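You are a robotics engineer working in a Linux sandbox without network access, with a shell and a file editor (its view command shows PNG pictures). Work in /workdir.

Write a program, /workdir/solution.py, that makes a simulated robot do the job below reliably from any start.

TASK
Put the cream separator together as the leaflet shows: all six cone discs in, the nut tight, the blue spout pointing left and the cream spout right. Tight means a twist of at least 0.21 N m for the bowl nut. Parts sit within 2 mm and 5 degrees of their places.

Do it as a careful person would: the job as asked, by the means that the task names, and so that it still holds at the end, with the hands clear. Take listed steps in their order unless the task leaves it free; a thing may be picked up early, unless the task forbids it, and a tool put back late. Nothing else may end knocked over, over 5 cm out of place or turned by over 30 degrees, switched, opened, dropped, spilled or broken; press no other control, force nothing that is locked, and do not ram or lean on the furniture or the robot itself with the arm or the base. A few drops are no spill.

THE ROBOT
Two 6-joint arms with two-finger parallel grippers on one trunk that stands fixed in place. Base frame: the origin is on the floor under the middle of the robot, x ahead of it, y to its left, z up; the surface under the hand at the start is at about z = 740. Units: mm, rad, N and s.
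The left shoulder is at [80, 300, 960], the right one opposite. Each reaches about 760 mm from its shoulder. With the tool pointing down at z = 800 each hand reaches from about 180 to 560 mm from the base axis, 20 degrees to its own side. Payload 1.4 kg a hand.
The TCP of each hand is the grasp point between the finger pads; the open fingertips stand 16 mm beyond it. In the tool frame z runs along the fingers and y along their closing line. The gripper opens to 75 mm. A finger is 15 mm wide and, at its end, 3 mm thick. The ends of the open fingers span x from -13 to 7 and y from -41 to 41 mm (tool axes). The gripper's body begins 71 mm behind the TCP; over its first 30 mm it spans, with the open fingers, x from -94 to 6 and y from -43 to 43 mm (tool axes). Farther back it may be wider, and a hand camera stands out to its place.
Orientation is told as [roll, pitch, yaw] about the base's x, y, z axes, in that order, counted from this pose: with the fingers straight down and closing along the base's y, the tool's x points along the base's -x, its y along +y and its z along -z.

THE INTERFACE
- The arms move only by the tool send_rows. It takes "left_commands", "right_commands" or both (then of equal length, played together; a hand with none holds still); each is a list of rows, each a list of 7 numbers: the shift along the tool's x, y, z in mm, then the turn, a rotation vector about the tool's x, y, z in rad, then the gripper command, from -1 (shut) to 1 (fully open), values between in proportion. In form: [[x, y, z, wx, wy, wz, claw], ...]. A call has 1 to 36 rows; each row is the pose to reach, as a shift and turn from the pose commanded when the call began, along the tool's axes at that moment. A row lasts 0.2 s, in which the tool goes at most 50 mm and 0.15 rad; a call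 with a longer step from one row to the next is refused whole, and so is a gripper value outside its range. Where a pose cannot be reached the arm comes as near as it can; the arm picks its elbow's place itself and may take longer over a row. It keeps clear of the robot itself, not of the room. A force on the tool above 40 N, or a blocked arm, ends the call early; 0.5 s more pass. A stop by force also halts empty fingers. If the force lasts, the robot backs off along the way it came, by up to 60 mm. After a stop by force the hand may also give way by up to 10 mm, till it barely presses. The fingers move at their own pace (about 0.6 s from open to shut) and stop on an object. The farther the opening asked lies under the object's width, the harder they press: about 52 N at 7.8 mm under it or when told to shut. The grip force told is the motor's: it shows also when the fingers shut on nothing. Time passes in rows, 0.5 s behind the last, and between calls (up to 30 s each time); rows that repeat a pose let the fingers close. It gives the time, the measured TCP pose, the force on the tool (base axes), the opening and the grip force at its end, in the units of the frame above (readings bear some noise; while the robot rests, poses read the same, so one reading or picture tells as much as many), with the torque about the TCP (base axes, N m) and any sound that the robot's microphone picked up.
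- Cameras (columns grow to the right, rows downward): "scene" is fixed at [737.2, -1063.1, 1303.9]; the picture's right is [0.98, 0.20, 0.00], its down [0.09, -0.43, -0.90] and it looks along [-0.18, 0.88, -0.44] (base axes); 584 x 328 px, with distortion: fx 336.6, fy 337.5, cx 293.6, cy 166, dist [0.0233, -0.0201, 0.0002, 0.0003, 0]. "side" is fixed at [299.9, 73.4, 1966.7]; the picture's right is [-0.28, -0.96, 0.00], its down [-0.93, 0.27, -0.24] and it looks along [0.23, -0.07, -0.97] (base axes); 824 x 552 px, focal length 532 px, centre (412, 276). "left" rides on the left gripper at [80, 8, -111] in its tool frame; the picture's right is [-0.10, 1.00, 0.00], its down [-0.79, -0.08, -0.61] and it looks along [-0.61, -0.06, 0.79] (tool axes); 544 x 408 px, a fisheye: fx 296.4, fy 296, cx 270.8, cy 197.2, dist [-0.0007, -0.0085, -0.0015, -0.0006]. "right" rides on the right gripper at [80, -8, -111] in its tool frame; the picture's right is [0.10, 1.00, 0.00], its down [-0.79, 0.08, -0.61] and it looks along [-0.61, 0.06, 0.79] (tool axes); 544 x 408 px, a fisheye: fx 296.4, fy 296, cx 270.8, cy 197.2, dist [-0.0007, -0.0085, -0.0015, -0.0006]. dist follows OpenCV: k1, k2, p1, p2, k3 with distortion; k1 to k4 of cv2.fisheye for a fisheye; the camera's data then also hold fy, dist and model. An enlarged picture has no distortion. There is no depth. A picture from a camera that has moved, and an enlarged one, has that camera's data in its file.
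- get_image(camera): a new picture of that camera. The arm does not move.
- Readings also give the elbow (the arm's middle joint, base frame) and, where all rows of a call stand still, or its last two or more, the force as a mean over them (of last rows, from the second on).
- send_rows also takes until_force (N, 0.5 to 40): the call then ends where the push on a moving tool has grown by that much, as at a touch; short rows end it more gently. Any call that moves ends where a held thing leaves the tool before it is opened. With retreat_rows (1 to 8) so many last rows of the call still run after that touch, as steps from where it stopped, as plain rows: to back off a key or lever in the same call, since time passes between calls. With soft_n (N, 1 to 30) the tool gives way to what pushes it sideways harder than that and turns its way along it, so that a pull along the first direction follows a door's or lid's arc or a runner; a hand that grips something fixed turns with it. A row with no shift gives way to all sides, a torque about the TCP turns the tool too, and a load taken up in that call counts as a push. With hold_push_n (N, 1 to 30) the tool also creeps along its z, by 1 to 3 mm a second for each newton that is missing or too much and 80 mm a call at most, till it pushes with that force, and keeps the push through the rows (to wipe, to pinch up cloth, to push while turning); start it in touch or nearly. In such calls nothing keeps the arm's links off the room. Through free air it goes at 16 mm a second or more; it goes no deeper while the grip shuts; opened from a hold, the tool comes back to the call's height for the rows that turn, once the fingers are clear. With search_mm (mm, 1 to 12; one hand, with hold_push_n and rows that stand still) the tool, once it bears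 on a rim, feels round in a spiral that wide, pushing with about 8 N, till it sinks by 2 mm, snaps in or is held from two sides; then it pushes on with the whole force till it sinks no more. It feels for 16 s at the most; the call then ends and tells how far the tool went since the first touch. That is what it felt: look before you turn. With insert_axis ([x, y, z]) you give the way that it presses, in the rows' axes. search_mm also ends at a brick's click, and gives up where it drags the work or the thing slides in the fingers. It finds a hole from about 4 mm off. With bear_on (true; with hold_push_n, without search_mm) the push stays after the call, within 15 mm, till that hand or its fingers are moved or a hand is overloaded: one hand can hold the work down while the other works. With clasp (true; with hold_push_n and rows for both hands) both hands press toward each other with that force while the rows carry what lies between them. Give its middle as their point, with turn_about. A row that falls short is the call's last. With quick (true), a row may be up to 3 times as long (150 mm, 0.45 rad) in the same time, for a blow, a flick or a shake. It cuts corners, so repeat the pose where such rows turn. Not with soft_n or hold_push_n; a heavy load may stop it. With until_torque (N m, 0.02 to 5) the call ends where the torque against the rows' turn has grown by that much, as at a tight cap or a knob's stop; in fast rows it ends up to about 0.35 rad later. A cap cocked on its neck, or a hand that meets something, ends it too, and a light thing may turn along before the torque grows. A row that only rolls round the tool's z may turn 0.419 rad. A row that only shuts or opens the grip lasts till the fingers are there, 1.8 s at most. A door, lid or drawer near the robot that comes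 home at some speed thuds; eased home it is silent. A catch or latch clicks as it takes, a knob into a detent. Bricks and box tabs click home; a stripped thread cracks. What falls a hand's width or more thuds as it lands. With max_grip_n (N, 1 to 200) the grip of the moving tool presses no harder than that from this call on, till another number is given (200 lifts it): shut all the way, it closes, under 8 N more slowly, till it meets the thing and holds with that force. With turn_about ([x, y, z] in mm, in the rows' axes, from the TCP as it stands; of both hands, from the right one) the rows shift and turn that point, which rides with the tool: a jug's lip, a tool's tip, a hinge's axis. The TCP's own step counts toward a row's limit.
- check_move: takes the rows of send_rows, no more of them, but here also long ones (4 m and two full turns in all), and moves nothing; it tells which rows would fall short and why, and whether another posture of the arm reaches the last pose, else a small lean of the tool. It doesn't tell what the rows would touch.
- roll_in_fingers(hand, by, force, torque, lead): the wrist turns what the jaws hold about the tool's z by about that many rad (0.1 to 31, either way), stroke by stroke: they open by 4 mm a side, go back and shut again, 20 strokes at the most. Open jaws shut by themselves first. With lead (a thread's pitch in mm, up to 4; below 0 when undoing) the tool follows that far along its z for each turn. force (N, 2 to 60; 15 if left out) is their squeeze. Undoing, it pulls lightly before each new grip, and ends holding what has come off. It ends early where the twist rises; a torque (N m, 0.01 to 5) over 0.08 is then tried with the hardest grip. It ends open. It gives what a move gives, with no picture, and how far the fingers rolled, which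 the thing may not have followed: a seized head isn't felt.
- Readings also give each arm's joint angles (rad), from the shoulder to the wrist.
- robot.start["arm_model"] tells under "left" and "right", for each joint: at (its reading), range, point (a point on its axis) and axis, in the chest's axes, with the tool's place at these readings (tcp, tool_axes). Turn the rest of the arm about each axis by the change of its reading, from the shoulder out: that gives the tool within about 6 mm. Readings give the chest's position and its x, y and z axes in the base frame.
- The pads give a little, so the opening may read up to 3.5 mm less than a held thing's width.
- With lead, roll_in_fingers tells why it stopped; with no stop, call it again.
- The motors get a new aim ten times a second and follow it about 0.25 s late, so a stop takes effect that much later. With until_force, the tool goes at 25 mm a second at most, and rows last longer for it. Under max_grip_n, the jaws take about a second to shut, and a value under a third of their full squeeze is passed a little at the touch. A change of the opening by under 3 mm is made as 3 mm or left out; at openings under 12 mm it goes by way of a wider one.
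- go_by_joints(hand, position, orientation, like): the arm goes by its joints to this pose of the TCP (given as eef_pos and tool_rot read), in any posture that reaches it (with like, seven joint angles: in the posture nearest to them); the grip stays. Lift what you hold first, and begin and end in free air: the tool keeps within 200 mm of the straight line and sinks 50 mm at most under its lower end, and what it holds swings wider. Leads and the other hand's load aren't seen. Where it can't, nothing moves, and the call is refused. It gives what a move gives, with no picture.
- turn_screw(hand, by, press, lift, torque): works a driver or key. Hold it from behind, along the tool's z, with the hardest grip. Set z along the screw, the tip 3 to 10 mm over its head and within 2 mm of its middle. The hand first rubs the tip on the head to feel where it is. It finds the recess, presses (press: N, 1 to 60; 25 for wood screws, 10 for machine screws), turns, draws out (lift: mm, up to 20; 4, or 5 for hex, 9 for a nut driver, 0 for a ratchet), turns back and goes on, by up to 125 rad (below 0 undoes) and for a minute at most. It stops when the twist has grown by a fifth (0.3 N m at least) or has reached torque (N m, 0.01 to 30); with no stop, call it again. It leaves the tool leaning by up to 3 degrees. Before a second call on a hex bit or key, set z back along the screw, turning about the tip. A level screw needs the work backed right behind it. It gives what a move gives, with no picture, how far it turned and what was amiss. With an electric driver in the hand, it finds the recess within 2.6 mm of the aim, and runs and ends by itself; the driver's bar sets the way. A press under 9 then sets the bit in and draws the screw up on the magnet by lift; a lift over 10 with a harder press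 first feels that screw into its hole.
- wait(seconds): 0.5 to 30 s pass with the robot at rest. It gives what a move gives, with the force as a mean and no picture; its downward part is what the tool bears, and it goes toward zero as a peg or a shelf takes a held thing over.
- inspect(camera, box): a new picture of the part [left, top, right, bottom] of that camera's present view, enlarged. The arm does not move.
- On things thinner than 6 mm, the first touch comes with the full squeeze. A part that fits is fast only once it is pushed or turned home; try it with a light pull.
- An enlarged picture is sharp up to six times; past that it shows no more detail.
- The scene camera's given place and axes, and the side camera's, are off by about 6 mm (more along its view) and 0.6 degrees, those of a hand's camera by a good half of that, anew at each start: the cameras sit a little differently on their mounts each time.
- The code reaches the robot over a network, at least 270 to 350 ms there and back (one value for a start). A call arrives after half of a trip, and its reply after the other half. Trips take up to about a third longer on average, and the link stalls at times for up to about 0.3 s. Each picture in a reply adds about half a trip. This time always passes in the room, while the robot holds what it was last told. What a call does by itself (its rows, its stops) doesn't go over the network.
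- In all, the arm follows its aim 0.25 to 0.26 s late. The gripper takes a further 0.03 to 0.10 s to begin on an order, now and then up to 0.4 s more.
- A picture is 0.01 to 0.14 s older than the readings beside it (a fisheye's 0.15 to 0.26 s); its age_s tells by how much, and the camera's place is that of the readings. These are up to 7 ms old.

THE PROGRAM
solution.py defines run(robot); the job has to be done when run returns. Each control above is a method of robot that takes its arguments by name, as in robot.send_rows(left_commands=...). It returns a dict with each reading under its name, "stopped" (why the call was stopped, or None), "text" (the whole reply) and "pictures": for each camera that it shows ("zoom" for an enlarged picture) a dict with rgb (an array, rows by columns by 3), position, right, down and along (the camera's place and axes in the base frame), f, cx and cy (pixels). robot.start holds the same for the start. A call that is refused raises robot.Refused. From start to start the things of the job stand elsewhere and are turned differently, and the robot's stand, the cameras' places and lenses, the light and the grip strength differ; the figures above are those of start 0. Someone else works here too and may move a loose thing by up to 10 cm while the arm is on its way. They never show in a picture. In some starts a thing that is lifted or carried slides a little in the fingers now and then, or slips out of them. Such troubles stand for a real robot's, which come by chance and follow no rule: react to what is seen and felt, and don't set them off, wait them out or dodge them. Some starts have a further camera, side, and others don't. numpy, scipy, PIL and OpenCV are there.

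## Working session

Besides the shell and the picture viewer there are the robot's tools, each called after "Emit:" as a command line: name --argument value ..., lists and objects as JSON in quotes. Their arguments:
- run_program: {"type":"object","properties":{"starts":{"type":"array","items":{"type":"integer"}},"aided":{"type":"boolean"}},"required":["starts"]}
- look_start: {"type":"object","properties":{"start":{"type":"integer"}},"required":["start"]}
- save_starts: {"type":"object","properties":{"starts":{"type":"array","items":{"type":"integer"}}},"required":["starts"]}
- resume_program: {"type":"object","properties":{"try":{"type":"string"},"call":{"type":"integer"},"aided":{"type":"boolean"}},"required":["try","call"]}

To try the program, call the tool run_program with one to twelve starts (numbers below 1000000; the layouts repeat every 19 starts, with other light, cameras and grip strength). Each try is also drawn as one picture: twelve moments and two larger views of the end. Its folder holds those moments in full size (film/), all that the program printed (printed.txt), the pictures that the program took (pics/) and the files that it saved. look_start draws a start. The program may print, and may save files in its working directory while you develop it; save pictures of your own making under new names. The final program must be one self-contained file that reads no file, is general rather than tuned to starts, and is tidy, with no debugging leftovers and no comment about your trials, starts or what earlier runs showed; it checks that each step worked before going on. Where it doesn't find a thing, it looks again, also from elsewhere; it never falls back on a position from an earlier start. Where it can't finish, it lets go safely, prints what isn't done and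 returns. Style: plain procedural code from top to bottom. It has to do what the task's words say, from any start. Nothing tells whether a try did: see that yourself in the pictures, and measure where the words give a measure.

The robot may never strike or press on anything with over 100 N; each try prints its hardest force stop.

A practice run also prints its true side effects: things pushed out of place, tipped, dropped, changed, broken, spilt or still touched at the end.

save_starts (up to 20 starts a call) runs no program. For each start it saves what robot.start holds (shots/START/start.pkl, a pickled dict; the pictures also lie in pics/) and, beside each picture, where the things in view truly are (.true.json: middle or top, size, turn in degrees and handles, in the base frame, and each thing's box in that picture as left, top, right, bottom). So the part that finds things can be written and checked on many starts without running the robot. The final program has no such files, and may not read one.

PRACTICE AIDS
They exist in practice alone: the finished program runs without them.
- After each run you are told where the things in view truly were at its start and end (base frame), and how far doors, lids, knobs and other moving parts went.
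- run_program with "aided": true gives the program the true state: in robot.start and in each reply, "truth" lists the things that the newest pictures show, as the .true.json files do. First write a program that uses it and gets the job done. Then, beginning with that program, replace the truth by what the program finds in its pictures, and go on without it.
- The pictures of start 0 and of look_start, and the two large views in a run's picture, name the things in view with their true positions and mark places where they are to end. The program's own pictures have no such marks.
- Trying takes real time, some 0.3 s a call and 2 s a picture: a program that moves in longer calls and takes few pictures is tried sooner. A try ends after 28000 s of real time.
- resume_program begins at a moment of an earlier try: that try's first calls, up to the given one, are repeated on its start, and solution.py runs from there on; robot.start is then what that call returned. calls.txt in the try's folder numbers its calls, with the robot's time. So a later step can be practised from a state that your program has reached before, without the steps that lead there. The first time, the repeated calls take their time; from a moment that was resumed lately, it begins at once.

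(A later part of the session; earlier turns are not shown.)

```bash
cd /workdir && cat src/10_planning.py src/11_handling.py
```

```text
# ---------------------------------------------------------------- choosing grips

def way_to_grip(wall, low, top, opening, width, force, tilts, slant=0, lean=0):
    """wall: the radius at which the fingers pinch a wall (0: they take the part between them); low and top: the
    heights of the fingers' lowest corner and of the gripped face's top; slant: how far the part may lean on its way
    over the spindle; lean: that of the wall."""
    return SimpleNamespace(wall=wall, low=low, top=top, opening=opening, width=width, force=force,
                           tilts=np.array(tilts) * DEG, slant=slant * DEG, lean=lean * DEG)


GRIP = {
    'ring': way_to_grip(33.8, -3, 4, 16, 4.3, 10, (40, 44, 47, 50), slant=16),
    'disc': way_to_grip(0, -6.5, 1, 75, 58.5, 15, (38, 42, 45, 48, 51), slant=10),
    'necked disc': way_to_grip(0, 20, 36, 45, 23.8, 20, (40, 45, 50, 55)),
    'hood': way_to_grip(0, 53, 67, 55, 32.8, 30, (45, 50, 55, 60, 64, 68, 71)),
    'nut': way_to_grip(0, 3.5, 12, 43, 27.4, 20, (40, 43, 46, 49), slant=6),
    'milk spout': way_to_grip(60, 24, 42, 16, 4.5, 200, (45, 50, 55, 58, 61)),
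    'cream spout': way_to_grip(60, 24, 42, 16, 4.5, 200, (45, 50, 55, 58)),
    'chamber': way_to_grip(34.5, 42, 56, 16, 4.5, 200, (50, 55, 59, 63, 66)),
    'float': way_to_grip(0, 16, 25, 22, 11.5, 15, (42, 47, 51, 55, 58), slant=6),
    'can': way_to_grip(82.8, 66, 86, 28, 5, 200, (50, 55, 60, 65, 69, 74), lean=7),
}
FINGER_CORNER = np.array([6.7, 0, 15])
TURNS = np.arange(36) * 10 * DEG


def way_down(hover, gates, seat, arrival=204):
    """Heights of a part's foot above the base's: where it is lined up for the last time, past each place where it may
    catch on the spindle (at the last of them it is let go), when it sits, and on arriving over the spindle."""
    return SimpleNamespace(arrival=arrival, hover=hover, gates=gates, seat=seat)


WAY_DOWN = {
    'ring': way_down(140, [124], 108),
    **{name: way_down(178, [162, 120 + 4 * n], 114 + 4 * n) for n, name in enumerate(DISCS)},
    'necked disc': way_down(178, [162, 144], 137.5),
    'hood': way_down(144, [129, 115], 112),
    'nut': way_down(194, [186], 188),
    'milk spout': way_down(109.5, [], 100),
    'cream spout': way_down(145.5, [], 136.15),
    'chamber': way_down(181.5, [], 172.2),
    'float': way_down(201, [], 198.2, 240),
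    'can': way_down(231.5, [], 220.2, 244),
}
ON_SPINDLE = ['ring', 'disc', 'necked disc', 'hood', 'nut']
NUT_DOWN = WAY_DOWN['hood'].seat + HEIGHT['hood']


def on_axis(height, yaw=0.0):
    return part_pose('base') @ pose([0, 0, height], spin(2, yaw))


def seated(name):
    return on_axis(NUT_DOWN if name == 'nut' else WAY_DOWN[name].seat, POINTING.get(name, 0.0))


def upright(T):
    return pose(T[:3, 3], spin(2, yaw_of(T)))


def grip_pose(kind, tilt, side=0, flat=False):
    """The tool's pose in the frame of a part, which may lie flat on a surface that fingers and camera can't pass."""
    way = GRIP[kind]
    low = max(way.low, 0.3, 6.5 + 93.3 * np.sin(tilt) - 121 * np.cos(tilt)) if flat else way.low
    axes = spin(0, -side * way.lean) @ tool_axes(tilt, 0)
    ahead = max(0, (way.top - low) * np.tan(tilt) - 7) / 3
    return pose([ahead, side * way.wall, low] - axes @ FINGER_CORNER, axes)


def grips_of(kind, flat):
    """All grips on a part: a row for each tilt and side, a column for each turn round it."""
    sides = (1, -1) if GRIP[kind].wall else (0,)
    first = [grip_pose(kind, tilt, side, flat) for tilt in GRIP[kind].tilts for side in sides]
    return pose(axes=spin(2, TURNS)) @ np.array(first)[:, None]


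def slanted(kind, T, grips, angle):
    """The tool's poses for grips on a part at T, tilted further by the angle about the part's hole or its foot."""
    tools, pivot = T @ grips, carry_points(T, [0, 0, HEIGHT[kind] if kind in ON_SPINDLE else 0])
    yaw = np.arctan2(tools[..., 1, 2], tools[..., 0, 2])
    return pose(pivot, spin(2, yaw) @ spin(1, -angle) @ spin(2, -yaw)) @ shifted(tools, -pivot)


def effort(hand, kind, tools, highest, T, things, spare=0):
    """What it costs in risk to hold a part at T with the tool in these poses, and to rise to the highest ones."""
    margin = np.minimum(reach_margin(hand, tools), reach_margin(hand, highest)) + spare
    tips, rest = hand_balls(hand, GRIP[kind].opening)
    others = [(shape, P) for shape, P in things
              if shape == 'bar' or shape != 'board' and np.linalg.norm(P[:2, 3] - T[:2, 3]) > 15]
    for poses in (tools, raised(tools, 35), raised(tools, 70)):
        near = margin > 0
        room = np.minimum(gap(poses[near], rest, things), gap(poses[near], tips, others, walls=False))
        margin[near] = np.minimum(margin[near], room - (1 if kind == 'float' else 4) + spare)
    return np.where(margin > 0, 6 / np.maximum(margin, 1e-3), np.inf) + 0.5 * joints_for(hand, tools)[0][..., 4] ** 2


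def bench_effort(name, T, grips, things):
    """The effort of each hand's grips on a part at T; shallow grips cost more."""
    kind, tools = kind_of(name), T @ grips
    way = GRIP[kind]
    depth = (way.top - (grips @ np.r_[FINGER_CORNER, 1])[..., 2]) / (way.top - max(way.low, 0.3))
    shallow = np.where(depth > 0.45, 6 * np.maximum(0, 1 - depth), np.inf)
    return np.array([effort(hand, kind, tools, raised(tools, 30), T, things) for hand in SIDE]) + shallow


def base_effort(hand, name, grips, things, spare=0):
    """The effort of setting a part on the base with these grips."""
    kind, down, yaw = kind_of(name), WAY_DOWN[name], POINTING.get(name, 0.0)
    T, above = on_axis([down.seat, *down.gates][-1], yaw), on_axis(down.arrival, yaw)
    costs = []
    for slant in {0.0, GRIP[kind].slant / 2, GRIP[kind].slant}:
        tools, highest = slanted(kind, T, grips, slant), slanted(kind, above, grips, slant + 4 * DEG)
        costs.append(effort(hand, kind, tools, highest, T, things, spare) + 0.1 * slant / DEG)
    return np.min(costs, 0)


def tube_effort(name, grips):
    """Rules out each hand's grips on a spout that come too near its tube."""
    if name not in POINTING:
        return np.zeros((2, *grips.shape[:2]))
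    room = [gap(grips, np.vstack(hand_balls(hand, GRIP[name].opening)), [('tube', TUBE)], walls=False) for hand in SIDE]
    return np.where(np.array(room) > 8, 0, np.inf)


def free_spots(name, things):
    """Places on the bench where a part can be set down, and what it costs for each way that it may point there."""
    kind = kind_of(name)
    balls, found = part_balls(kind, np.eye(4)), []
    for spot in GRID[::4, ::4].reshape(-1, 2):
        if cv2.pointPolygonTest(world.bench, tuple(spot), True) > 0.8 * RADIUS[kind]:
            turns = TURNS if name in POINTING else np.zeros(1)
            room = gap(pose([*spot, TABLE], spin(2, turns)), balls, things, walls=False) - 6
            if room.max() > 0:
                found.append((pose([*spot, TABLE]), np.where(room > 0, 6 / np.maximum(room, 1e-3), np.inf) + 0 * TURNS))
    return found


def plan(name):
    """The next move toward the base: a hand, its grip on the part, and the place on the bench where it is to go first
    (None for the base). Going by way of the bench turns a spout round, passes a part to the other hand, or gets it
    out of a corner before the parts that come earlier shut it in."""
    kind, T, now, then = kind_of(name), upright(part_pose(name)), obstacles(name), obstacles(name, ahead=True)
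    grips = grips_of(kind, T[2, 3] < BOARD_TOP + 6 or world.parts[name].on == 'base' and kind in ('ring', 'disc'))
    own = tube_effort(name, grips)
    direct = 2 * np.array([base_effort(hand, name, grips, then) for hand in SIDE])
    direct = own + (direct if name in POINTING else direct.min(2, keepdims=True))
    costs, targets = bench_effort(name, T, grips, then) + direct, np.full(own.shape, None)
    picking = bench_effort(name, T, grips, now) + own
    awkward = costs.min() > (1e3 if world.parts[name].on == 'base' else 6)
    spots = free_spots(name, now) if awkward and np.isfinite(picking).any() else []
    if spots:
        steps = range(len(TURNS))
        places = [spot @ pose(axes=spin(2, yaw)) for spot, _ in spots for yaw in TURNS]
        placing, taking = [np.stack([np.roll(efforts, -k, -1) + own for k in steps], 1).reshape(-1, *own.shape)
                           for efforts in (np.array([bench_effort(name, spot, grips, things) for spot, _ in spots])
                                           for things in (now, then))]
        holding = direct
        for _ in range(3):
            onward = 3 + (taking + holding).min((1, 2, 3)) + np.ravel([cost for _, cost in spots])
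            relay = placing + onward[:, None, None, None]
            holding = np.minimum(direct, relay.min(0))
        targets = np.where(picking + relay.min(0) < costs, relay.argmin(0), None)
        costs = np.minimum(costs, picking + relay.min(0))
    best = np.unravel_index(np.argmin(costs), own.shape)
    if not np.isfinite(costs[best]):
        return None
    return SimpleNamespace(hand=list(SIDE)[best[0]], grip=grips[best[1:]], cost=costs[best],
                           spot=None if targets[best] is None else places[targets[best]])


def far_holds(kind):
    """Holds for drawing a part nearer: the tool's pose in the part's frame, the opening, and a cost. The fingers
    pinch the part short of its middle, or, shut, hook over the near side of its rim."""
    way, found = GRIP[kind], []
    for tilt in way.tilts[-3:] if kind != 'chamber' else []:
        for side in (1, -1) if way.wall else (0,):
            T = grip_pose(kind, tilt, side, True)
            corner = carry_points(T, FINGER_CORNER)
            depth = min(11, way.top - corner[2])
            for share in (0, 0.15, 0.3, 0.45) if depth > 5 else ():
                ends = -share * (way.wall or way.width / 2) - np.array([0, depth * np.tan(tilt)])
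                across = np.sqrt(np.maximum(0, way.wall ** 2 - ends ** 2))
                shift = np.array([ends[0], side * across.mean(), way.top - depth]) - corner
                found.append((shifted(T, shift), min(75, way.opening + np.ptp(across)), 10 * share))
    if kind in ('chamber', *POINTING):
        tips, rim = hand_balls('left', 0)[0], SECTION[kind][np.abs(SECTION[kind][:, 1] - way.top) < 1, 0][1]
        for tilt in np.arange(40, 76, 5) * DEG:
            for roll in np.array([-105, -80, -55, 0, 55, 80, 105]) * DEG:
                axes = tool_axes(tilt, 0) @ spin(2, roll)
                for inset in (8, 13, 18):
                    places = np.array([[inset - rim, 0, way.top - depth] for depth in range(-8, 12)])
                    tools = pose(places - axes @ [1, 0, 15], axes)
                    free = np.argmax(np.r_[gap(tools, tips, [(kind, np.eye(4))], walls=False), -1] < 0)
                    found.append((tools[free - 1], 0, 10 / max(1, free - 7) + 12 / inset))
    return found


def plan_drawing(name, distance):
    """The hand, hold and opening that best draw a part by that distance toward the robot; None if there are none."""
    kind, T, things = kind_of(name), upright(part_pose(name)), obstacles(name)
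    turns, best = pose(axes=spin(2, TURNS)), None
    ways = -distance * (T @ turns)[:, :3, 0]
    room = gap(shifted(np.tile(T, (len(TURNS), 1, 1)), ways), part_balls(kind, np.eye(4)), things, walls=False)
    for hold, opening, cost in far_holds(kind):
        tools = T @ turns @ hold
        for hand in SIDE:
            tips, rest = hand_balls(hand, opening)
            margin = np.minimum(reach_margin(hand, tools), reach_margin(hand, raised(tools, 25)))
            for poses in (tools, raised(tools, 30), shifted(tools, ways)):
                near = margin > 0
                clear = np.minimum(gap(poses[near], rest, things + solids(kind, T)), gap(poses[near], tips, things))
                margin[near] = np.minimum(margin[near], clear - 4)
            costs = np.where(margin > 0, cost + 6 / np.maximum(margin, 1e-3) + np.maximum(0, 5 - room), np.inf)
            if costs.min() < (best.cost if best else np.inf):
                best = SimpleNamespace(hand=hand, grip=turns[costs.argmin()] @ hold, opening=opening,
                                       way=ways[costs.argmin()], cost=costs.min())
    return best


def thrust_effort(hand, kind, tools, things):
    """What it costs in risk to bring the open fingers to these poses along their own length, and to rise from there."""
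    balls, margin = np.vstack(hand_balls(hand, GRIP[kind].opening)), reach_margin(hand, tools)
    for poses in (tools, tools @ pose([0, 0, -20]), tools @ pose([0, 0, -40]), raised(tools, 40)):
        near = margin > 0
        margin[near] = np.min([margin[near], reach_margin(hand, poses[near]), gap(poses[near], balls, things) - 1], 0)
    return np.where(margin > 0, 6 / np.maximum(margin, 1e-3), np.inf)


def plan_righting(name):
    """The hand and grip that best take a fallen part, and the tool's pose in which to let it go, so near upright that
    it tips back onto its foot; None if there are none."""
    kind, things, best = kind_of(name), obstacles(name), None
    way, steepest = GRIP[kind], 0.85 * np.arctan2(RADIUS[kind], 0.45 * HEIGHT[kind])
    spots = sorted(free_spots(name, things), key=lambda s: 5 * s[1].min() + np.linalg.norm(s[0][:2, 3] - [430, 0]) / 99)
    choices = list(product(spots[:6], np.linspace(0, steepest, 4), TURNS[::3], (2, 20)))
    ends = np.array([spot @ lying(kind, lean, yaw, fall) for (spot, _), lean, yaw, fall in choices]).reshape(-1, 4, 4)
    risks = np.array([3 * room.min() + 2 * lean + fall / 10 for (_, room), lean, _, fall in choices])
    for hand, tilt in product(SIDE, TURNS) if spots else ():
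        axes = spin(2, TURNS) @ tool_axes(tilt, 0)
        grips = pose([0, 0, (max(way.low, 0) + way.top) / 2] - axes @ [-2, 0, 5], axes)
        if gap(grips[:1], np.vstack(hand_balls(hand, way.width + 4)), [(kind, np.eye(4))], walls=False) < 0.5:
            continue
        picking = thrust_effort(hand, kind, part_pose(name) @ grips, things)
        if picking.min() < (best.cost if best else np.inf):
            tools = ends[:, None] @ grips[::2]
            costs = picking.min() + thrust_effort(hand, kind, tools, things) + risks[:, None]
            if costs.min() < (best.cost if best else np.inf):
                best = SimpleNamespace(hand=hand, grip=grips[picking.argmin()], cost=costs.min(),
                                       end=tools.reshape(-1, 4, 4)[costs.argmin()])
    return best


def cup_tool(grips, yaw, way, height=0):
    """The tool's poses that have the milk spout over the hood, ready to catch its neck when drawn along the way."""
    place = part_pose('hood')[:3, 3] + 25 * way + [0, 0, 45 + height]
    return slanted('milk spout', pose(place, spin(2, yaw)), grips, 12 * DEG)


def plan_cupping():
    """The hand, grip and turn with which the milk spout best goes over the hood to draw it nearer; None if none do."""
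    cup, best = 'milk spout', None
    grips, balls, things = grips_of(cup, True), part_balls(cup, np.eye(4)), obstacles(cup)
< truncated lines 263-501 >
..., turns it as near upright as the hand can and lets it go; then it has to be sought anew."""
    step, way = plan_righting(name), GRIP[kind_of(name)]
    if step is None:
        del world.parts[name], world.left_at[name]
        return
    hand = step.hand

    def tool(back):
        return part_pose(name) @ step.grip @ pose([0, 0, -back])

    park(OTHER[hand])
    travel(hand, tool(40), way.opening)
    loosen(name, spread_of(3, 3, 3, 3))
    if look(hand, name, wide=True)[0]:
        for back in (25, 0):
            look(hand, name)
            move(hand, tool(back), step=10)
            settle(hand, tool(back))
        set_grip(hand, 0, way.force)
        believe(name, hand, inverse(tool_pose(hand)) @ part_pose(name), spread_of(1, 1, 1.5, 1))
        move(hand, raised(tool_pose(hand), 40), step=12)
        if not carry(hand, name, raised(step.end, 40)):
            return
        move(hand, step.end, step=10, free=False)
        world.left_at[name] = part_pose(name)[:2, 3]
    del world.parts[name]
    set_grip(hand, way.opening)
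    move(hand, tool_pose(hand) @ pose([0, 0, -40]), step=12)
    move(hand, drawn_in(hand, raised(tool_pose(hand), 50)))


def over_base(hand, name, yaw, height, aside=(0, 0)):
    """The tool's pose that has the held part on the spindle's line, slanted no more than the reach demands."""
    kind, T = kind_of(name), shifted(on_axis(height, yaw), [*aside, 0])
    for slant in np.arange(0, GRIP[kind].slant + 7 * DEG, DEG):
        tool = slanted(kind, T, inverse(local_pose(name)), slant)
        if joints_for(hand, tool)[1] > 7:
            break
    return tool


def wiggle(hand, tool, sideways, down):
    """Presses the held part lightly down from where it is, and nudges it to all sides."""
    angles = 2.83 * (np.arange(18) // 2)
    forces = np.c_[sideways * np.cos(angles), sideways * np.sin(angles), np.full(18, -down)]
    follow(hand, [tool] * 20, np.vstack([forces, [(0, 0, -down)] * 2]))


def lower(hand, name, yaw, height):
    """Lowers the held part to a height on the spindle; False if it stays caught."""
    for sideways, down in ((0, 0), (1.5, 1.5), (2.5, 2), (3.5, 3)):
        if sideways:
            wiggle(hand, over_base(hand, name, yaw, foot_of(name)), sideways, down)
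        move(hand, over_base(hand, name, yaw, height), step=9, free=False)
        if foot_of(name) < height + 6.5 or not holds(hand, name):
            return True
    return False


def opening_for(name):
    """How far off the spindle's line the middle of the rim lies that a part goes into."""
    if ORDER.index(name) <= ORDER.index('milk spout'):
        return np.zeros(2)
    return (part_pose(below(name)[0])[:3, 3] - on_axis(WAY_DOWN[name].seat)[:3, 3])[:2]


def line_up(hand, name, yaw, height, within=0.9):
    """Brings the held part over its place by sight."""
    for attempt in range(3):
        slacken(name, 1.3 * (1 + attempt), 1.8 * (1 + attempt))
        seen = look_from_both(hand, name)
        goal = over_base(hand, name, yaw, height, opening_for(name))
        near = np.linalg.norm(difference(goal, tool_pose(hand))[:2]) < 4
        settle(hand, goal, within, 4)
        if near and seen:
            break


def thread_on(hand, name, yaws):
    """Lowers the held part over the spindle."""
    down = WAY_DOWN[name]
    for yaw in np.resize(yaws, 4):
        line_up(hand, name, yaw, down.arrival)
        move(hand, over_base(hand, name, yaw, down.hover), step=12)
        line_up(hand, name, yaw, down.hover, 0.7)
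        if all(lower(hand, name, yaw, height) for height in down.gates):
            break
        move(hand, over_base(hand, name, yaw, down.arrival), step=12)
    ease_off(hand)


def poise(hand, name, yaw, aside=(0, 0)):
    """Brings the held part to just over its place in the part beneath it, or that much aside. The arm misses by
    much the same whenever it comes the same way, so each dip is aimed off by the mean miss so far."""
    def goal():
        return over_base(hand, name, yaw, WAY_DOWN[name].hover, opening_for(name) + aside)

    def on_line(within):
        error = difference(part_pose(name), goal() @ local_pose(name))
        return np.linalg.norm(error[:2]) < within and error[2] < 3 and np.linalg.norm(error[3:]) < 1.2 * DEG

    lead, most = np.zeros(6), np.repeat([4, DEG], 3)
    for count in range(1, 13):
        dip(hand, nudged(goal(), lead))
        lead = np.clip(lead - difference(tool_pose(hand), goal()) / min(count, 3), -most, most)
        if count == 1 or on_line(0.4 + 0.03 * count):
            slacken(name, 0.5, 0.5)
            look_from_both(hand, name)
            if on_line(0.5 + 0.04 * count) or not holds(hand, name):
                return


def nest(hand, name, yaws):
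    """Lowers the held part into the rim beneath it, aiming short, as the arm slides outward when it presses down.
    Feet and rims are not quite round, so a part that catches is lifted and tried turned by a few degrees."""
    down, outward = WAY_DOWN[name], (part_pose('base')[:3, 3] - shoulder(hand))[:2]
    for attempt, yaw in enumerate(np.resize(yaws, 9)):
        short = (1.2 if attempt or name == 'chamber' else 0.3) * outward / np.linalg.norm(outward)
        around = 0.5 * (attempt > 2) * np.array([np.cos(2.4 * attempt), np.sin(2.4 * attempt)])
        poise(hand, name, yaw, around - short)
        sink(hand, np.clip(foot_of(name) - down.seat + 0.5, 5, 15))
        if foot_of(name) > down.seat + 1.5:
            sink(hand, 2.5)
        if foot_of(name) > down.seat + 2.5 and attempt > 1:
            wiggle(hand, over_base(hand, name, yaw, foot_of(name), opening_for(name)), 0.5, 0.8)
        slacken(name, 0.5, 0.7)
        if name != 'milk spout':
            loosen(below(name)[0], spread_of(0.4, 0, 0))
        look_from_both(hand, name)
        if foot_of(name) < down.seat + 2.5 or not holds(hand, name):
            return
        sink(hand, -8)


def gauge(hands, names):
    """How far off the first part's axis these hands see the last one sit; None if they don't both show."""
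    found = []
    loosen(names[-1], spread_of(1, 0, 0))
    for hand in hands:
        picture = take_picture(hand, zoom_box(hand, names))
        if shows(picture, names[0]) and observe(picture, names[-1], CLEARLY_SEEN) >= CLEARLY_SEEN:
            found.append(offset_in(picture, names))
    return np.mean(found, 0) if found else None


def centre(hand):
    """The plays of the stacked parts add up, so the held can, once it sits, draws them toward the spindle's line:
    first the cream spout, then the chamber with the float in it."""
    start, weight = tool_pose(hand), np.array([0, 0, -WEIGHT['can']])
    follow(hand, [start] * 3, np.linspace(0.3, 1, 3)[:, None] * weight)
    for names, beside, within in ((STACK[:2], 0, 1.1), (STACK, 0.4 * world.aside['float'], 0.65)):
        push, last = 0, np.zeros(3)
        for _ in range(18):
            offset = gauge([OTHER[hand]], ['base', *names])
            shift = np.zeros(3) if offset is None else -np.r_[offset + beside, 0]
            if np.linalg.norm(shift) < within:
                break
            push, last = (push + 0.3 if shift @ last > 0 else 0), shift
            goal = shifted(start, (tool_pose(hand) - start)[:3, 3] * [1, 1, 0] + shift)
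            follow(hand, [goal], [weight + push * shift / np.linalg.norm(shift)])
    follow(hand, [tool_pose(hand)], [weight])


def set_on(hand, name):
    """Brings the held part over the spindle, lowers it and lets go; False if it doesn't get there."""
    turns = np.zeros(1) if name in POINTING else np.arange(96) * 3.75 * DEG
    costs = base_effort(hand, name, pose(axes=spin(2, turns)) @ inverse(local_pose(name)), obstacles(), spare=3)
    if not np.isfinite(costs).any():
        put_aside(hand, name)
        return False
    choices = [np.flatnonzero((np.arange(len(turns)) - costs.argmin()) % 6 == k) for k in (0, 2, 4, 1, 5, 3)]
    yaws = [POINTING.get(name, 0) + turns[c[costs[c].argmin()]] for c in choices if np.isfinite(costs[c]).any()]
    if not carry(hand, name, over_base(hand, name, yaws[0], WAY_DOWN[name].arrival)):
        return False
    if kind_of(name) in ON_SPINDLE:
        thread_on(hand, name, yaws)
    else:
        line_up(hand, name, yaws[0], WAY_DOWN[name].arrival, 1.2)
        if name == 'float':
            poise(hand, name, yaws[0])
        else:
            nest(hand, name, yaws)
    if name == 'can' and holds(hand, name) and foot_of(name) < WAY_DOWN[name].seat + 2.5:
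        centre(hand)
    let_go(hand, name)
    return True


def ring_shows(hand):
    """Whether the ring's black shows round the foot of the spindle."""
    picture = take_picture(hand, zoom_box(hand, ['base']))
    observe(picture, 'base', SEEN)
    x, y = pixels_of(picture, carry_points(inverse(eye_pose(picture)) @ seated('ring'), circle(34.5, 3.5, 48))).T
    darkest = cv2.erode(cv2.blur(picture['rgb'], (3, 3)).max(2), np.ones((5, 5), np.uint8))
    return np.mean(picture['free'][y, x] & (darkest[y, x] < 0.55 * np.median(picture['rgb']))) > 0.35


def find_tube(name):
    """Looks down on a spout whose tube hasn't shown yet."""
    place = part_pose(name)[:3, 3] + [0, 0, 70]
    for hand in sorted(SIDE, key=lambda hand: np.linalg.norm(shoulder(hand) - place)):
        if name not in world.tube_seen:
            park(OTHER[hand])
            travel(hand, view_of(hand, place), 75)
            look(hand, name, wide=True)


def measure(hand, name):
    """Measures what isn't settled by a part's sitting: a spout's turn, the float's place in the chamber, and, with
    the can on, how far the stack's top stands off the spindle's line."""
    if name in POINTING:
        find_tube(name)
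    elif name == 'float':
        offset = gauge([hand], ['chamber', name])
        if offset is None:
            del world.parts[name]
        else:
            world.aside[name] = offset
    elif name == 'can':
        offset = gauge(SIDE, ['base', *STACK])
        if offset is not None:
            world.aside[name] = max(1.4 * offset, offset + world.aside['float'], key=np.linalg.norm)


def check_seat(hand, name, T):
    """Looks where a part that was let go at T has come to rest on the base; it is forgotten if it isn't there."""
    seat, T = WAY_DOWN[name].seat, inverse(part_pose('base')) @ T
    fall, play = max(0, T[2, 3] - seat), 0.7 if kind_of(name) in ON_SPINDLE else 2
    unsure = 0.2 if name == 'float' else 1.5
    world.tube_seen.discard(name)
    for other in below(name) if play > 1 else []:
        loosen(other, spread_of(0.7, 0, 0, 0.5))
    believe(name, 'base', pose([0, 0, seat], spin(2, yaw_of(T))), spread_of(play, unsure, unsure, 3))
    if name in ('ring', 'float'):
        travel(hand, view_of(hand, on_axis(seat + 20)[:3, 3]), 75)
    elif play > 1:
        park(hand)
    if name == 'ring':
        if not ring_shows(hand):
            del world.parts[name]
        return
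    if not look_from_both(hand, name):
        believe(name, 'base', pose([0, 0, seat + fall / 2 + 5], spin(2, yaw_of(T))), spread_of(3, fall / 2 + 8, 5, 5))
        if not look_from_both(hand, name) or name in DISCS and foot_of(name) < seat - 2.5:
            del world.parts[name]
            return
    if name != 'nut' and np.isfinite(miss(name)):
        pin(name, seat)
        measure(hand, name)


def miss(name):
    """How far a part is off its place, in shares of what is allowed; infinite if it doesn't sit on the base."""
    if name not in world.parts or world.parts[name].on != 'base':
        return np.inf
    T, seat = local_pose(name), WAY_DOWN[name].seat
    if T[2, 3] - seat > (5 if name == 'float' else 2.4) or lean_of(T) > (6 if name in DISCS else 3.5) * DEG:
        return np.inf
    return max(np.linalg.norm(world.aside[name]) / 2, abs(wrap(yaw_of(T) - POINTING.get(name, yaw_of(T)))) / (5 * DEG))


def view_of(hand, point):
    """A pose from which the hand's camera looks down on a point, past the fingers."""
    way = point - shoulder(hand)
    heading = np.arctan2(way[1], way[0])
    axes = tool_axes(38 * DEG, heading)
    return drawn_in(hand, pose(point + spin(2, heading) @ [-220, 0, 140] - axes @ CAMERA_ON_HAND, axes))


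def nut_tool(foot, heading):
    return on_axis(foot + 1.5, heading) @ grip_pose('nut', 75 * DEG)


def widest_swing(hand):
    """The headings, clockwise, through which a hand can best carry the nut round."""
    headings = np.arange(140, -141, -5) * DEG
    tools = nut_tool(NUT_DOWN, headings)
    costs = effort(hand, 'nut', tools, raised(tools, 20), on_axis(NUT_DOWN), obstacles('nut'))
    costs[np.abs(joints_for(hand, tools)[0][:, 4]) > 56 * DEG] = np.inf
    for count in range(26, 7, -1):
        sums = np.convolve(np.minimum(costs, 1e3), np.ones(count), 'valid')
        first = np.argmin(sums)
        if costs[first:first + count].max() < 3:
            return headings[first:first + count]
    return headings[:0]


def tighten():
    """Screws the nut down stroke by stroke, till it stands on the hood and twice in a row stops the hand's turn."""
    swings = {hand: widest_swing(hand) for hand in SIDE}
    hand = max(SIDE, key=lambda hand: len(swings[hand]))
    arm, swing = world.arms[hand], swings[hand]
    if not len(swing):
        return False
    park(OTHER[hand])
    foot, stops, gripped = foot_of('nut'), 0, False
    for stroke in range(50):
        if gripped:
            heading = np.arctan2(*tool_pose(hand)[1::-1, 2])
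            headings = np.linspace(heading, swing[0], 3 + int(abs(swing[0] - heading) / 0.13))
            follow(hand, nut_tool(foot, np.r_[headings[1:], swing[0]]), free=True)
        else:
            reset_lead(arm)
            travel(hand, drawn_in(hand, nut_tool(foot + 25, swing[len(swing) // 2])), 50)
            look_from_both(hand, 'nut')
            foot = foot_of('nut')
            move(hand, nut_tool(foot + 16, swing[0]))
            look_from_both(hand, 'nut')
            move(hand, nut_tool(foot, swing[0]), step=10)
        settle(hand, nut_tool(foot, swing[0]))
        set_grip(hand, 0, 30)
        gripped, push = holds(hand, 'nut'), np.tile([0, 0, -1.5 if stroke < 3 else -0.3], (len(swing), 1))
        free = gripped and follow(hand, nut_tool(foot, swing[1:]), push, until_torque=0.3)
        turned = swing[0] - np.arctan2(*tool_pose(hand)[1::-1, 2])
        gripped = holds(hand, 'nut') and abs(tool_pose(hand)[2, 3] - nut_tool(foot, 0)[2, 3]) < 5
        ease_off(hand)
        set_grip(hand, 50)
        foot = max(NUT_DOWN, foot - THREAD * turned / (2 * np.pi))
        believe('nut', 'base', pose([0, 0, foot]), spread_of(0.3, 1.5, 0.5))
        if not gripped:
            move(hand, raised(tool_pose(hand), 25), step=12, free=False)
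        elif not free or stroke % 4 == 3:
            look_from_both(hand, 'nut')
            foot = foot_of('nut')
        stops = stops + 1 if gripped and not free and foot < NUT_DOWN + 1.5 else 0
        if stops == 2:
            break
    move(hand, raised(tool_pose(hand), 25), step=12)
    return stops == 2
```

```bash
cd /workdir && sed -n 255,280p src/10_planning.py; sed -n 1,232p src/11_handling.py
```

```text
    place = part_pose('hood')[:3, 3] + 25 * way + [0, 0, 45 + height]
    return slanted('milk spout', pose(place, spin(2, yaw)), grips, 12 * DEG)


def plan_cupping():
    """The hand, grip and turn with which the milk spout best goes over the hood to draw it nearer; None if none do."""
    cup, best = 'milk spout', None
    grips, balls, things = grips_of(cup, True), part_balls(cup, np.eye(4)), obstacles(cup)
    picking = bench_effort(cup, upright(part_pose(cup)), grips, things) + tube_effort(cup, grips)
    others = [(shape, T) for shape, T in things if shape != 'hood']
    for hand, costs in zip(SIDE, picking):
        home = (shoulder(hand) - part_pose('hood')[:3, 3]) * [1, 1, 0]
        for veer, yaw in product(np.array([-35, 0, 35]) * DEG, TURNS):
            way = spin(2, veer) @ home / np.linalg.norm(home)
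            tools = cup_tool(grips, yaw, way)
            total = costs + effort(hand, cup, tools, raised(tools, 30), part_pose('hood'), things) + abs(veer)
            near = np.isfinite(total)
            for drawn_by in (0, 55):
                cups = shifted(tools[near] @ np.linalg.inv(grips[near]), drawn_by * way)
                total[near] += 3 / np.maximum(gap(cups, balls, others, walls=False) - 2, 1e-3)
            if total.min() < (best.cost if best else 50):
                grip = grips.reshape(-1, 4, 4)[total.argmin()]
                best = SimpleNamespace(hand=hand, grip=grip, yaw=yaw, way=way, cost=total.min())
    return best


# ---------------------------------------------------------------- handling the parts

SEEN, CLEARLY_SEEN, THREAD = 0.42, 0.55, 2.0
OTHER = {'left': 'right', 'right': 'left'}


def shows(picture, name):
    """Whether a part shows near its believed place. If it fits poorly, one that is held is sought more widely, and so
    is the base, in case the camera is farther off than thought. The float isn't sought while held in the chamber."""
    held, need = world.parts[name].on in SIDE, CLEARLY_SEEN if name == 'base' else SEEN
    if held and name == 'float' and foot_of(name) < 228 and near_axis(name):
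        return True
    before = world.mean.copy(), world.cov.copy()
    fit = observe(picture, name, need)
    if (held or name == 'base') and fit < 0.66:
        after, (world.mean, world.cov), better = (world.mean, world.cov), before, max(need, fit + 0.1)
        if held:
            slacken(name, 3, 6)
        else:
            widen(picture['stance'][picture['hand']][1], np.diag(spread_of(3, 3, 0.5, 0.5)))
        if observe(picture, name, better) >= better:
            return True
        world.mean, world.cov = after
    return fit >= need


def look(hand, *names, wide=False):
    """Takes one picture, and tells for each of the parts whether it shows near its believed place."""
    picture = take_picture(hand, None if wide else zoom_box(hand, names))
    return [shows(picture, name) for name in names]


def parking(hand):
    """Out of the other hand's way, with the separator in the camera's view."""
    place = np.array([370, 400 * SIDE[hand], 1060])
    way = (part_pose('base')[:3, 3] if 'base' in world.parts else [620, 0, 0]) - place
    return pose(place, tool_axes(60 * DEG, np.arctan2(way[1], way[0]) + 30 * DEG * SIDE[hand]))


def park(hand):
    if np.linalg.norm(difference(parking(hand), tool_pose(hand)) * [1, 1, 1, 300, 300, 300]) > 50:
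        travel(hand, parking(hand), 75)


def holds(hand, name):
    width = GRIP[kind_of(name)].width
    return max(width - 4, 0.4 * width) < world.arms[hand].opening < width + 4


def foot_of(name):
    return part_pose(name)[2, 3] - part_pose('base')[2, 3]


def near_axis(name):
    return np.linalg.norm((part_pose(name) - part_pose('base'))[:2, 3]) < 30


def below(name):
    """The last part on the base that shows beneath this one."""
    earlier = [other for other in ORDER[1:ORDER.index(name)] if other not in ('nut', 'float')]
    return [other for other in earlier if other in world.parts and world.parts[other].on == 'base'][-1:]


def look_from_both(hand, name):
    """Both hands look at a part over the base; tells whether either saw it together with what it goes on."""
    beneath = below(name)
    near = look(hand, name, *(['base'] if ORDER.index(name) < ORDER.index('cream spout') else []), *beneath)
    far = look(OTHER[hand], 'base', *beneath, name)
    return near[0] and any(near[1:]) or far[-1] and any(far[:-1])


def let_go(hand, name):
    """Opens, and rises till the fingers are clear of the part."""
    way = GRIP[kind_of(name)]
    believe(name, None, part_pose(name), spread_of(2, 4, 2, 2))
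    world.left_at[name] = part_pose(name)[:2, 3]
    set_grip(hand, way.opening)
    move(hand, drawn_in(hand, raised(tool_pose(hand), way.top - way.low + 25)), step=15)


def lose(hand, name):
    print(f'The {kind_of(name)} has left the fingers.')
    world.left_at[name] = part_pose(name)[:2, 3]
    del world.parts[name]
    set_grip(hand, GRIP[kind_of(name)].opening)


def reach_for(hand, name, grip, opening):
    """Brings the fingers to a grip on a part, by sight; False if the part isn't there or is beyond reach."""
    def tool(height):
        return raised(upright(part_pose(name)) @ grip, height)

    park(OTHER[hand])
    travel(hand, drawn_in(hand, tool(75)), opening)
    loosen(name, spread_of(3, 2, 0.5, 2))
    if not look(hand, name, wide=True)[0]:
        del world.parts[name]
        return False
    if reach_margin(hand, tool(0)) < -1:
        return False
    above = GRIP[kind_of(name)].top - carry_points(grip, FINGER_CORNER)[2] + 10
    move(hand, tool(above), step=25)
    look(hand, name)
    settle(hand, tool(above), 2, 2)
    flat = 0 < carry_points(grip, FINGER_CORNER)[2] < 2
    move(hand, tool(2 * flat), step=10, free=opening > 0 and not flat)
    settle(hand, tool(2 * flat), tries=3 if opening else 0, free=not flat)
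    if flat:
        follow(hand, [tool(0)] * 5, np.linspace(0, 1, 5)[:, None] * [0, 0, -2])
    return True


def look_after(hand, name, T):
    """Looks for a part that was slid to about T."""
    believe(name, None, T, spread_of(14, 0.5, 0.3, 12))
    travel(hand, view_of(hand, T[:3, 3] + [0, 0, 50]), 75)
    if not look(hand, name, wide=True)[0]:
        del world.parts[name]


def draw_near(name):
    """Slides a part that is too far for a proper grip toward the robot; False if there is no way to."""
    step = plan_drawing(name, 45)
    if step is None:
        return name == 'hood' and 'milk spout' in world.parts and cup_near()
    hand, way = step.hand, GRIP[kind_of(name)]
    if reach_for(hand, name, step.grip, step.opening):
        if step.opening:
            set_grip(hand, 0, way.force)
        start, T = tool_pose(hand), upright(part_pose(name))
        path = [start] * 5 + eased(start, shifted(start, step.way), 6)
        press = np.array([0, 0, 0.6 * WEIGHT[kind_of(name)] if step.opening else -1.5])
        follow(hand, path, np.minimum(1, np.arange(len(path)) / 4)[:, None] * press)
        ease_off(hand)
        set_grip(hand, step.opening)
        move(hand, drawn_in(hand, raised(tool_pose(hand), 30)), step=12)
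        look_after(hand, name, shifted(T, 0.8 * step.way))
    return True


def cup_near():
    """Draws the hood, where no finger reaches it, nearer with the milk spout held over its neck, and puts that back."""
    step, cup = plan_cupping(), 'milk spout'
    if step is None:
        return False
    hand, home = step.hand, upright(part_pose(cup))

    def tool(height):
        return cup_tool(inverse(local_pose(cup)), step.yaw, step.way, height)

    if take(hand, cup, step.grip) and carry(hand, cup, drawn_in(hand, tool(50))):
        move(hand, tool(38), step=12)
        loosen('hood', spread_of(3, 0, 0))
        if all(look(hand, 'hood', cup)):
            move(hand, tool(0), step=8, free=False)
            settle(hand, tool(0), 2, 2, free=False)
            move(hand, shifted(tool(0), 55 * step.way), step=6, free=False)
            move(hand, shifted(tool(45), 48 * step.way), step=8, free=False)
            believe('hood', None, shifted(upright(part_pose('hood')), 48 * step.way), spread_of(14, 0.5, 0.3))
        set_down(hand, cup, home)
        look_after(hand, 'hood', upright(part_pose('hood')))
    return True


def take(hand, name, grip):
    """Picks a part up, and finds how it sits in the fingers."""
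    way, on_base = GRIP[kind_of(name)], world.parts[name].on == 'base'
    if not reach_for(hand, name, grip, way.opening):
        return False
    set_grip(hand, 0, way.force)
    if not holds(hand, name):
        let_go(hand, name)
        return False
    rise = max(10, WAY_DOWN[name].arrival - foot_of(name)) if on_base else 40
    believe(name, hand, inverse(tool_pose(hand)) @ part_pose(name), spread_of(1, 1, 1.5, 1))
    move(hand, drawn_in(hand, raised(tool_pose(hand), rise)), step=12)
    if not holds(hand, name):
        lose(hand, name)
        return False
    slacken(name, 1.2, 3)
    look(hand, name)
    return True


def carry(hand, name, goal):
    """Takes the held part to a pose of the tool; False if it slips out on the way."""
    for _ in range(3):
        arrived = travel(hand, goal)
        if not holds(hand, name):
            lose(hand, name)
            return False
        if arrived:
            break
    return True


def set_down(hand, name, spot):
    """Sets the held part on the bench, pointing as the spot does if the hand can turn so far."""
    kind, grip = kind_of(name), inverse(local_pose(name))
    spot = raised(spot, max(0, 1 - carry_points(grip, FINGER_CORNER)[2]))
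    if name not in POINTING:
        tools = spot @ pose(axes=spin(2, TURNS)) @ grip
        costs = effort(hand, kind, tools, raised(tools, 30), spot, obstacles())
        spot = spot @ pose(axes=spin(2, TURNS[costs.argmin()]))
    if carry(hand, name, drawn_in(hand, raised(spot @ grip, 35))):
        move(hand, raised(spot @ grip, -1), step=10, free=False)
        let_go(hand, name)
        T = upright(part_pose(name))
        believe(name, None, raised(T, TABLE - T[2, 3]), spread_of(4, 0.5, 0.3, 2))


def put_aside(hand, name):
    """Sets the held part down on the free place nearest to the middle of the bench."""
    spots = free_spots(name, obstacles())
    if spots:
        spot, costs = min(spots, key=lambda s: s[1].min() + np.linalg.norm(s[0][:2, 3] - [450, 0]) / 50)
        set_down(hand, name, spot @ pose(axes=spin(2, TURNS[costs.argmin()])))


def set_upright(name):
    """Takes a fallen part, turns it as near upright as the hand can and lets it go; then it has to be sought anew."""
    step, way = plan_righting(name), GRIP[kind_of(name)]
    if step is None:
        del world.parts[name], world.left_at[name]
        return
    hand = step.hand

    def tool(back):
        return part_pose(name) @ step.grip @ pose([0, 0, -back])

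    park(OTHER[hand])
    travel(hand, tool(40), way.opening)
```

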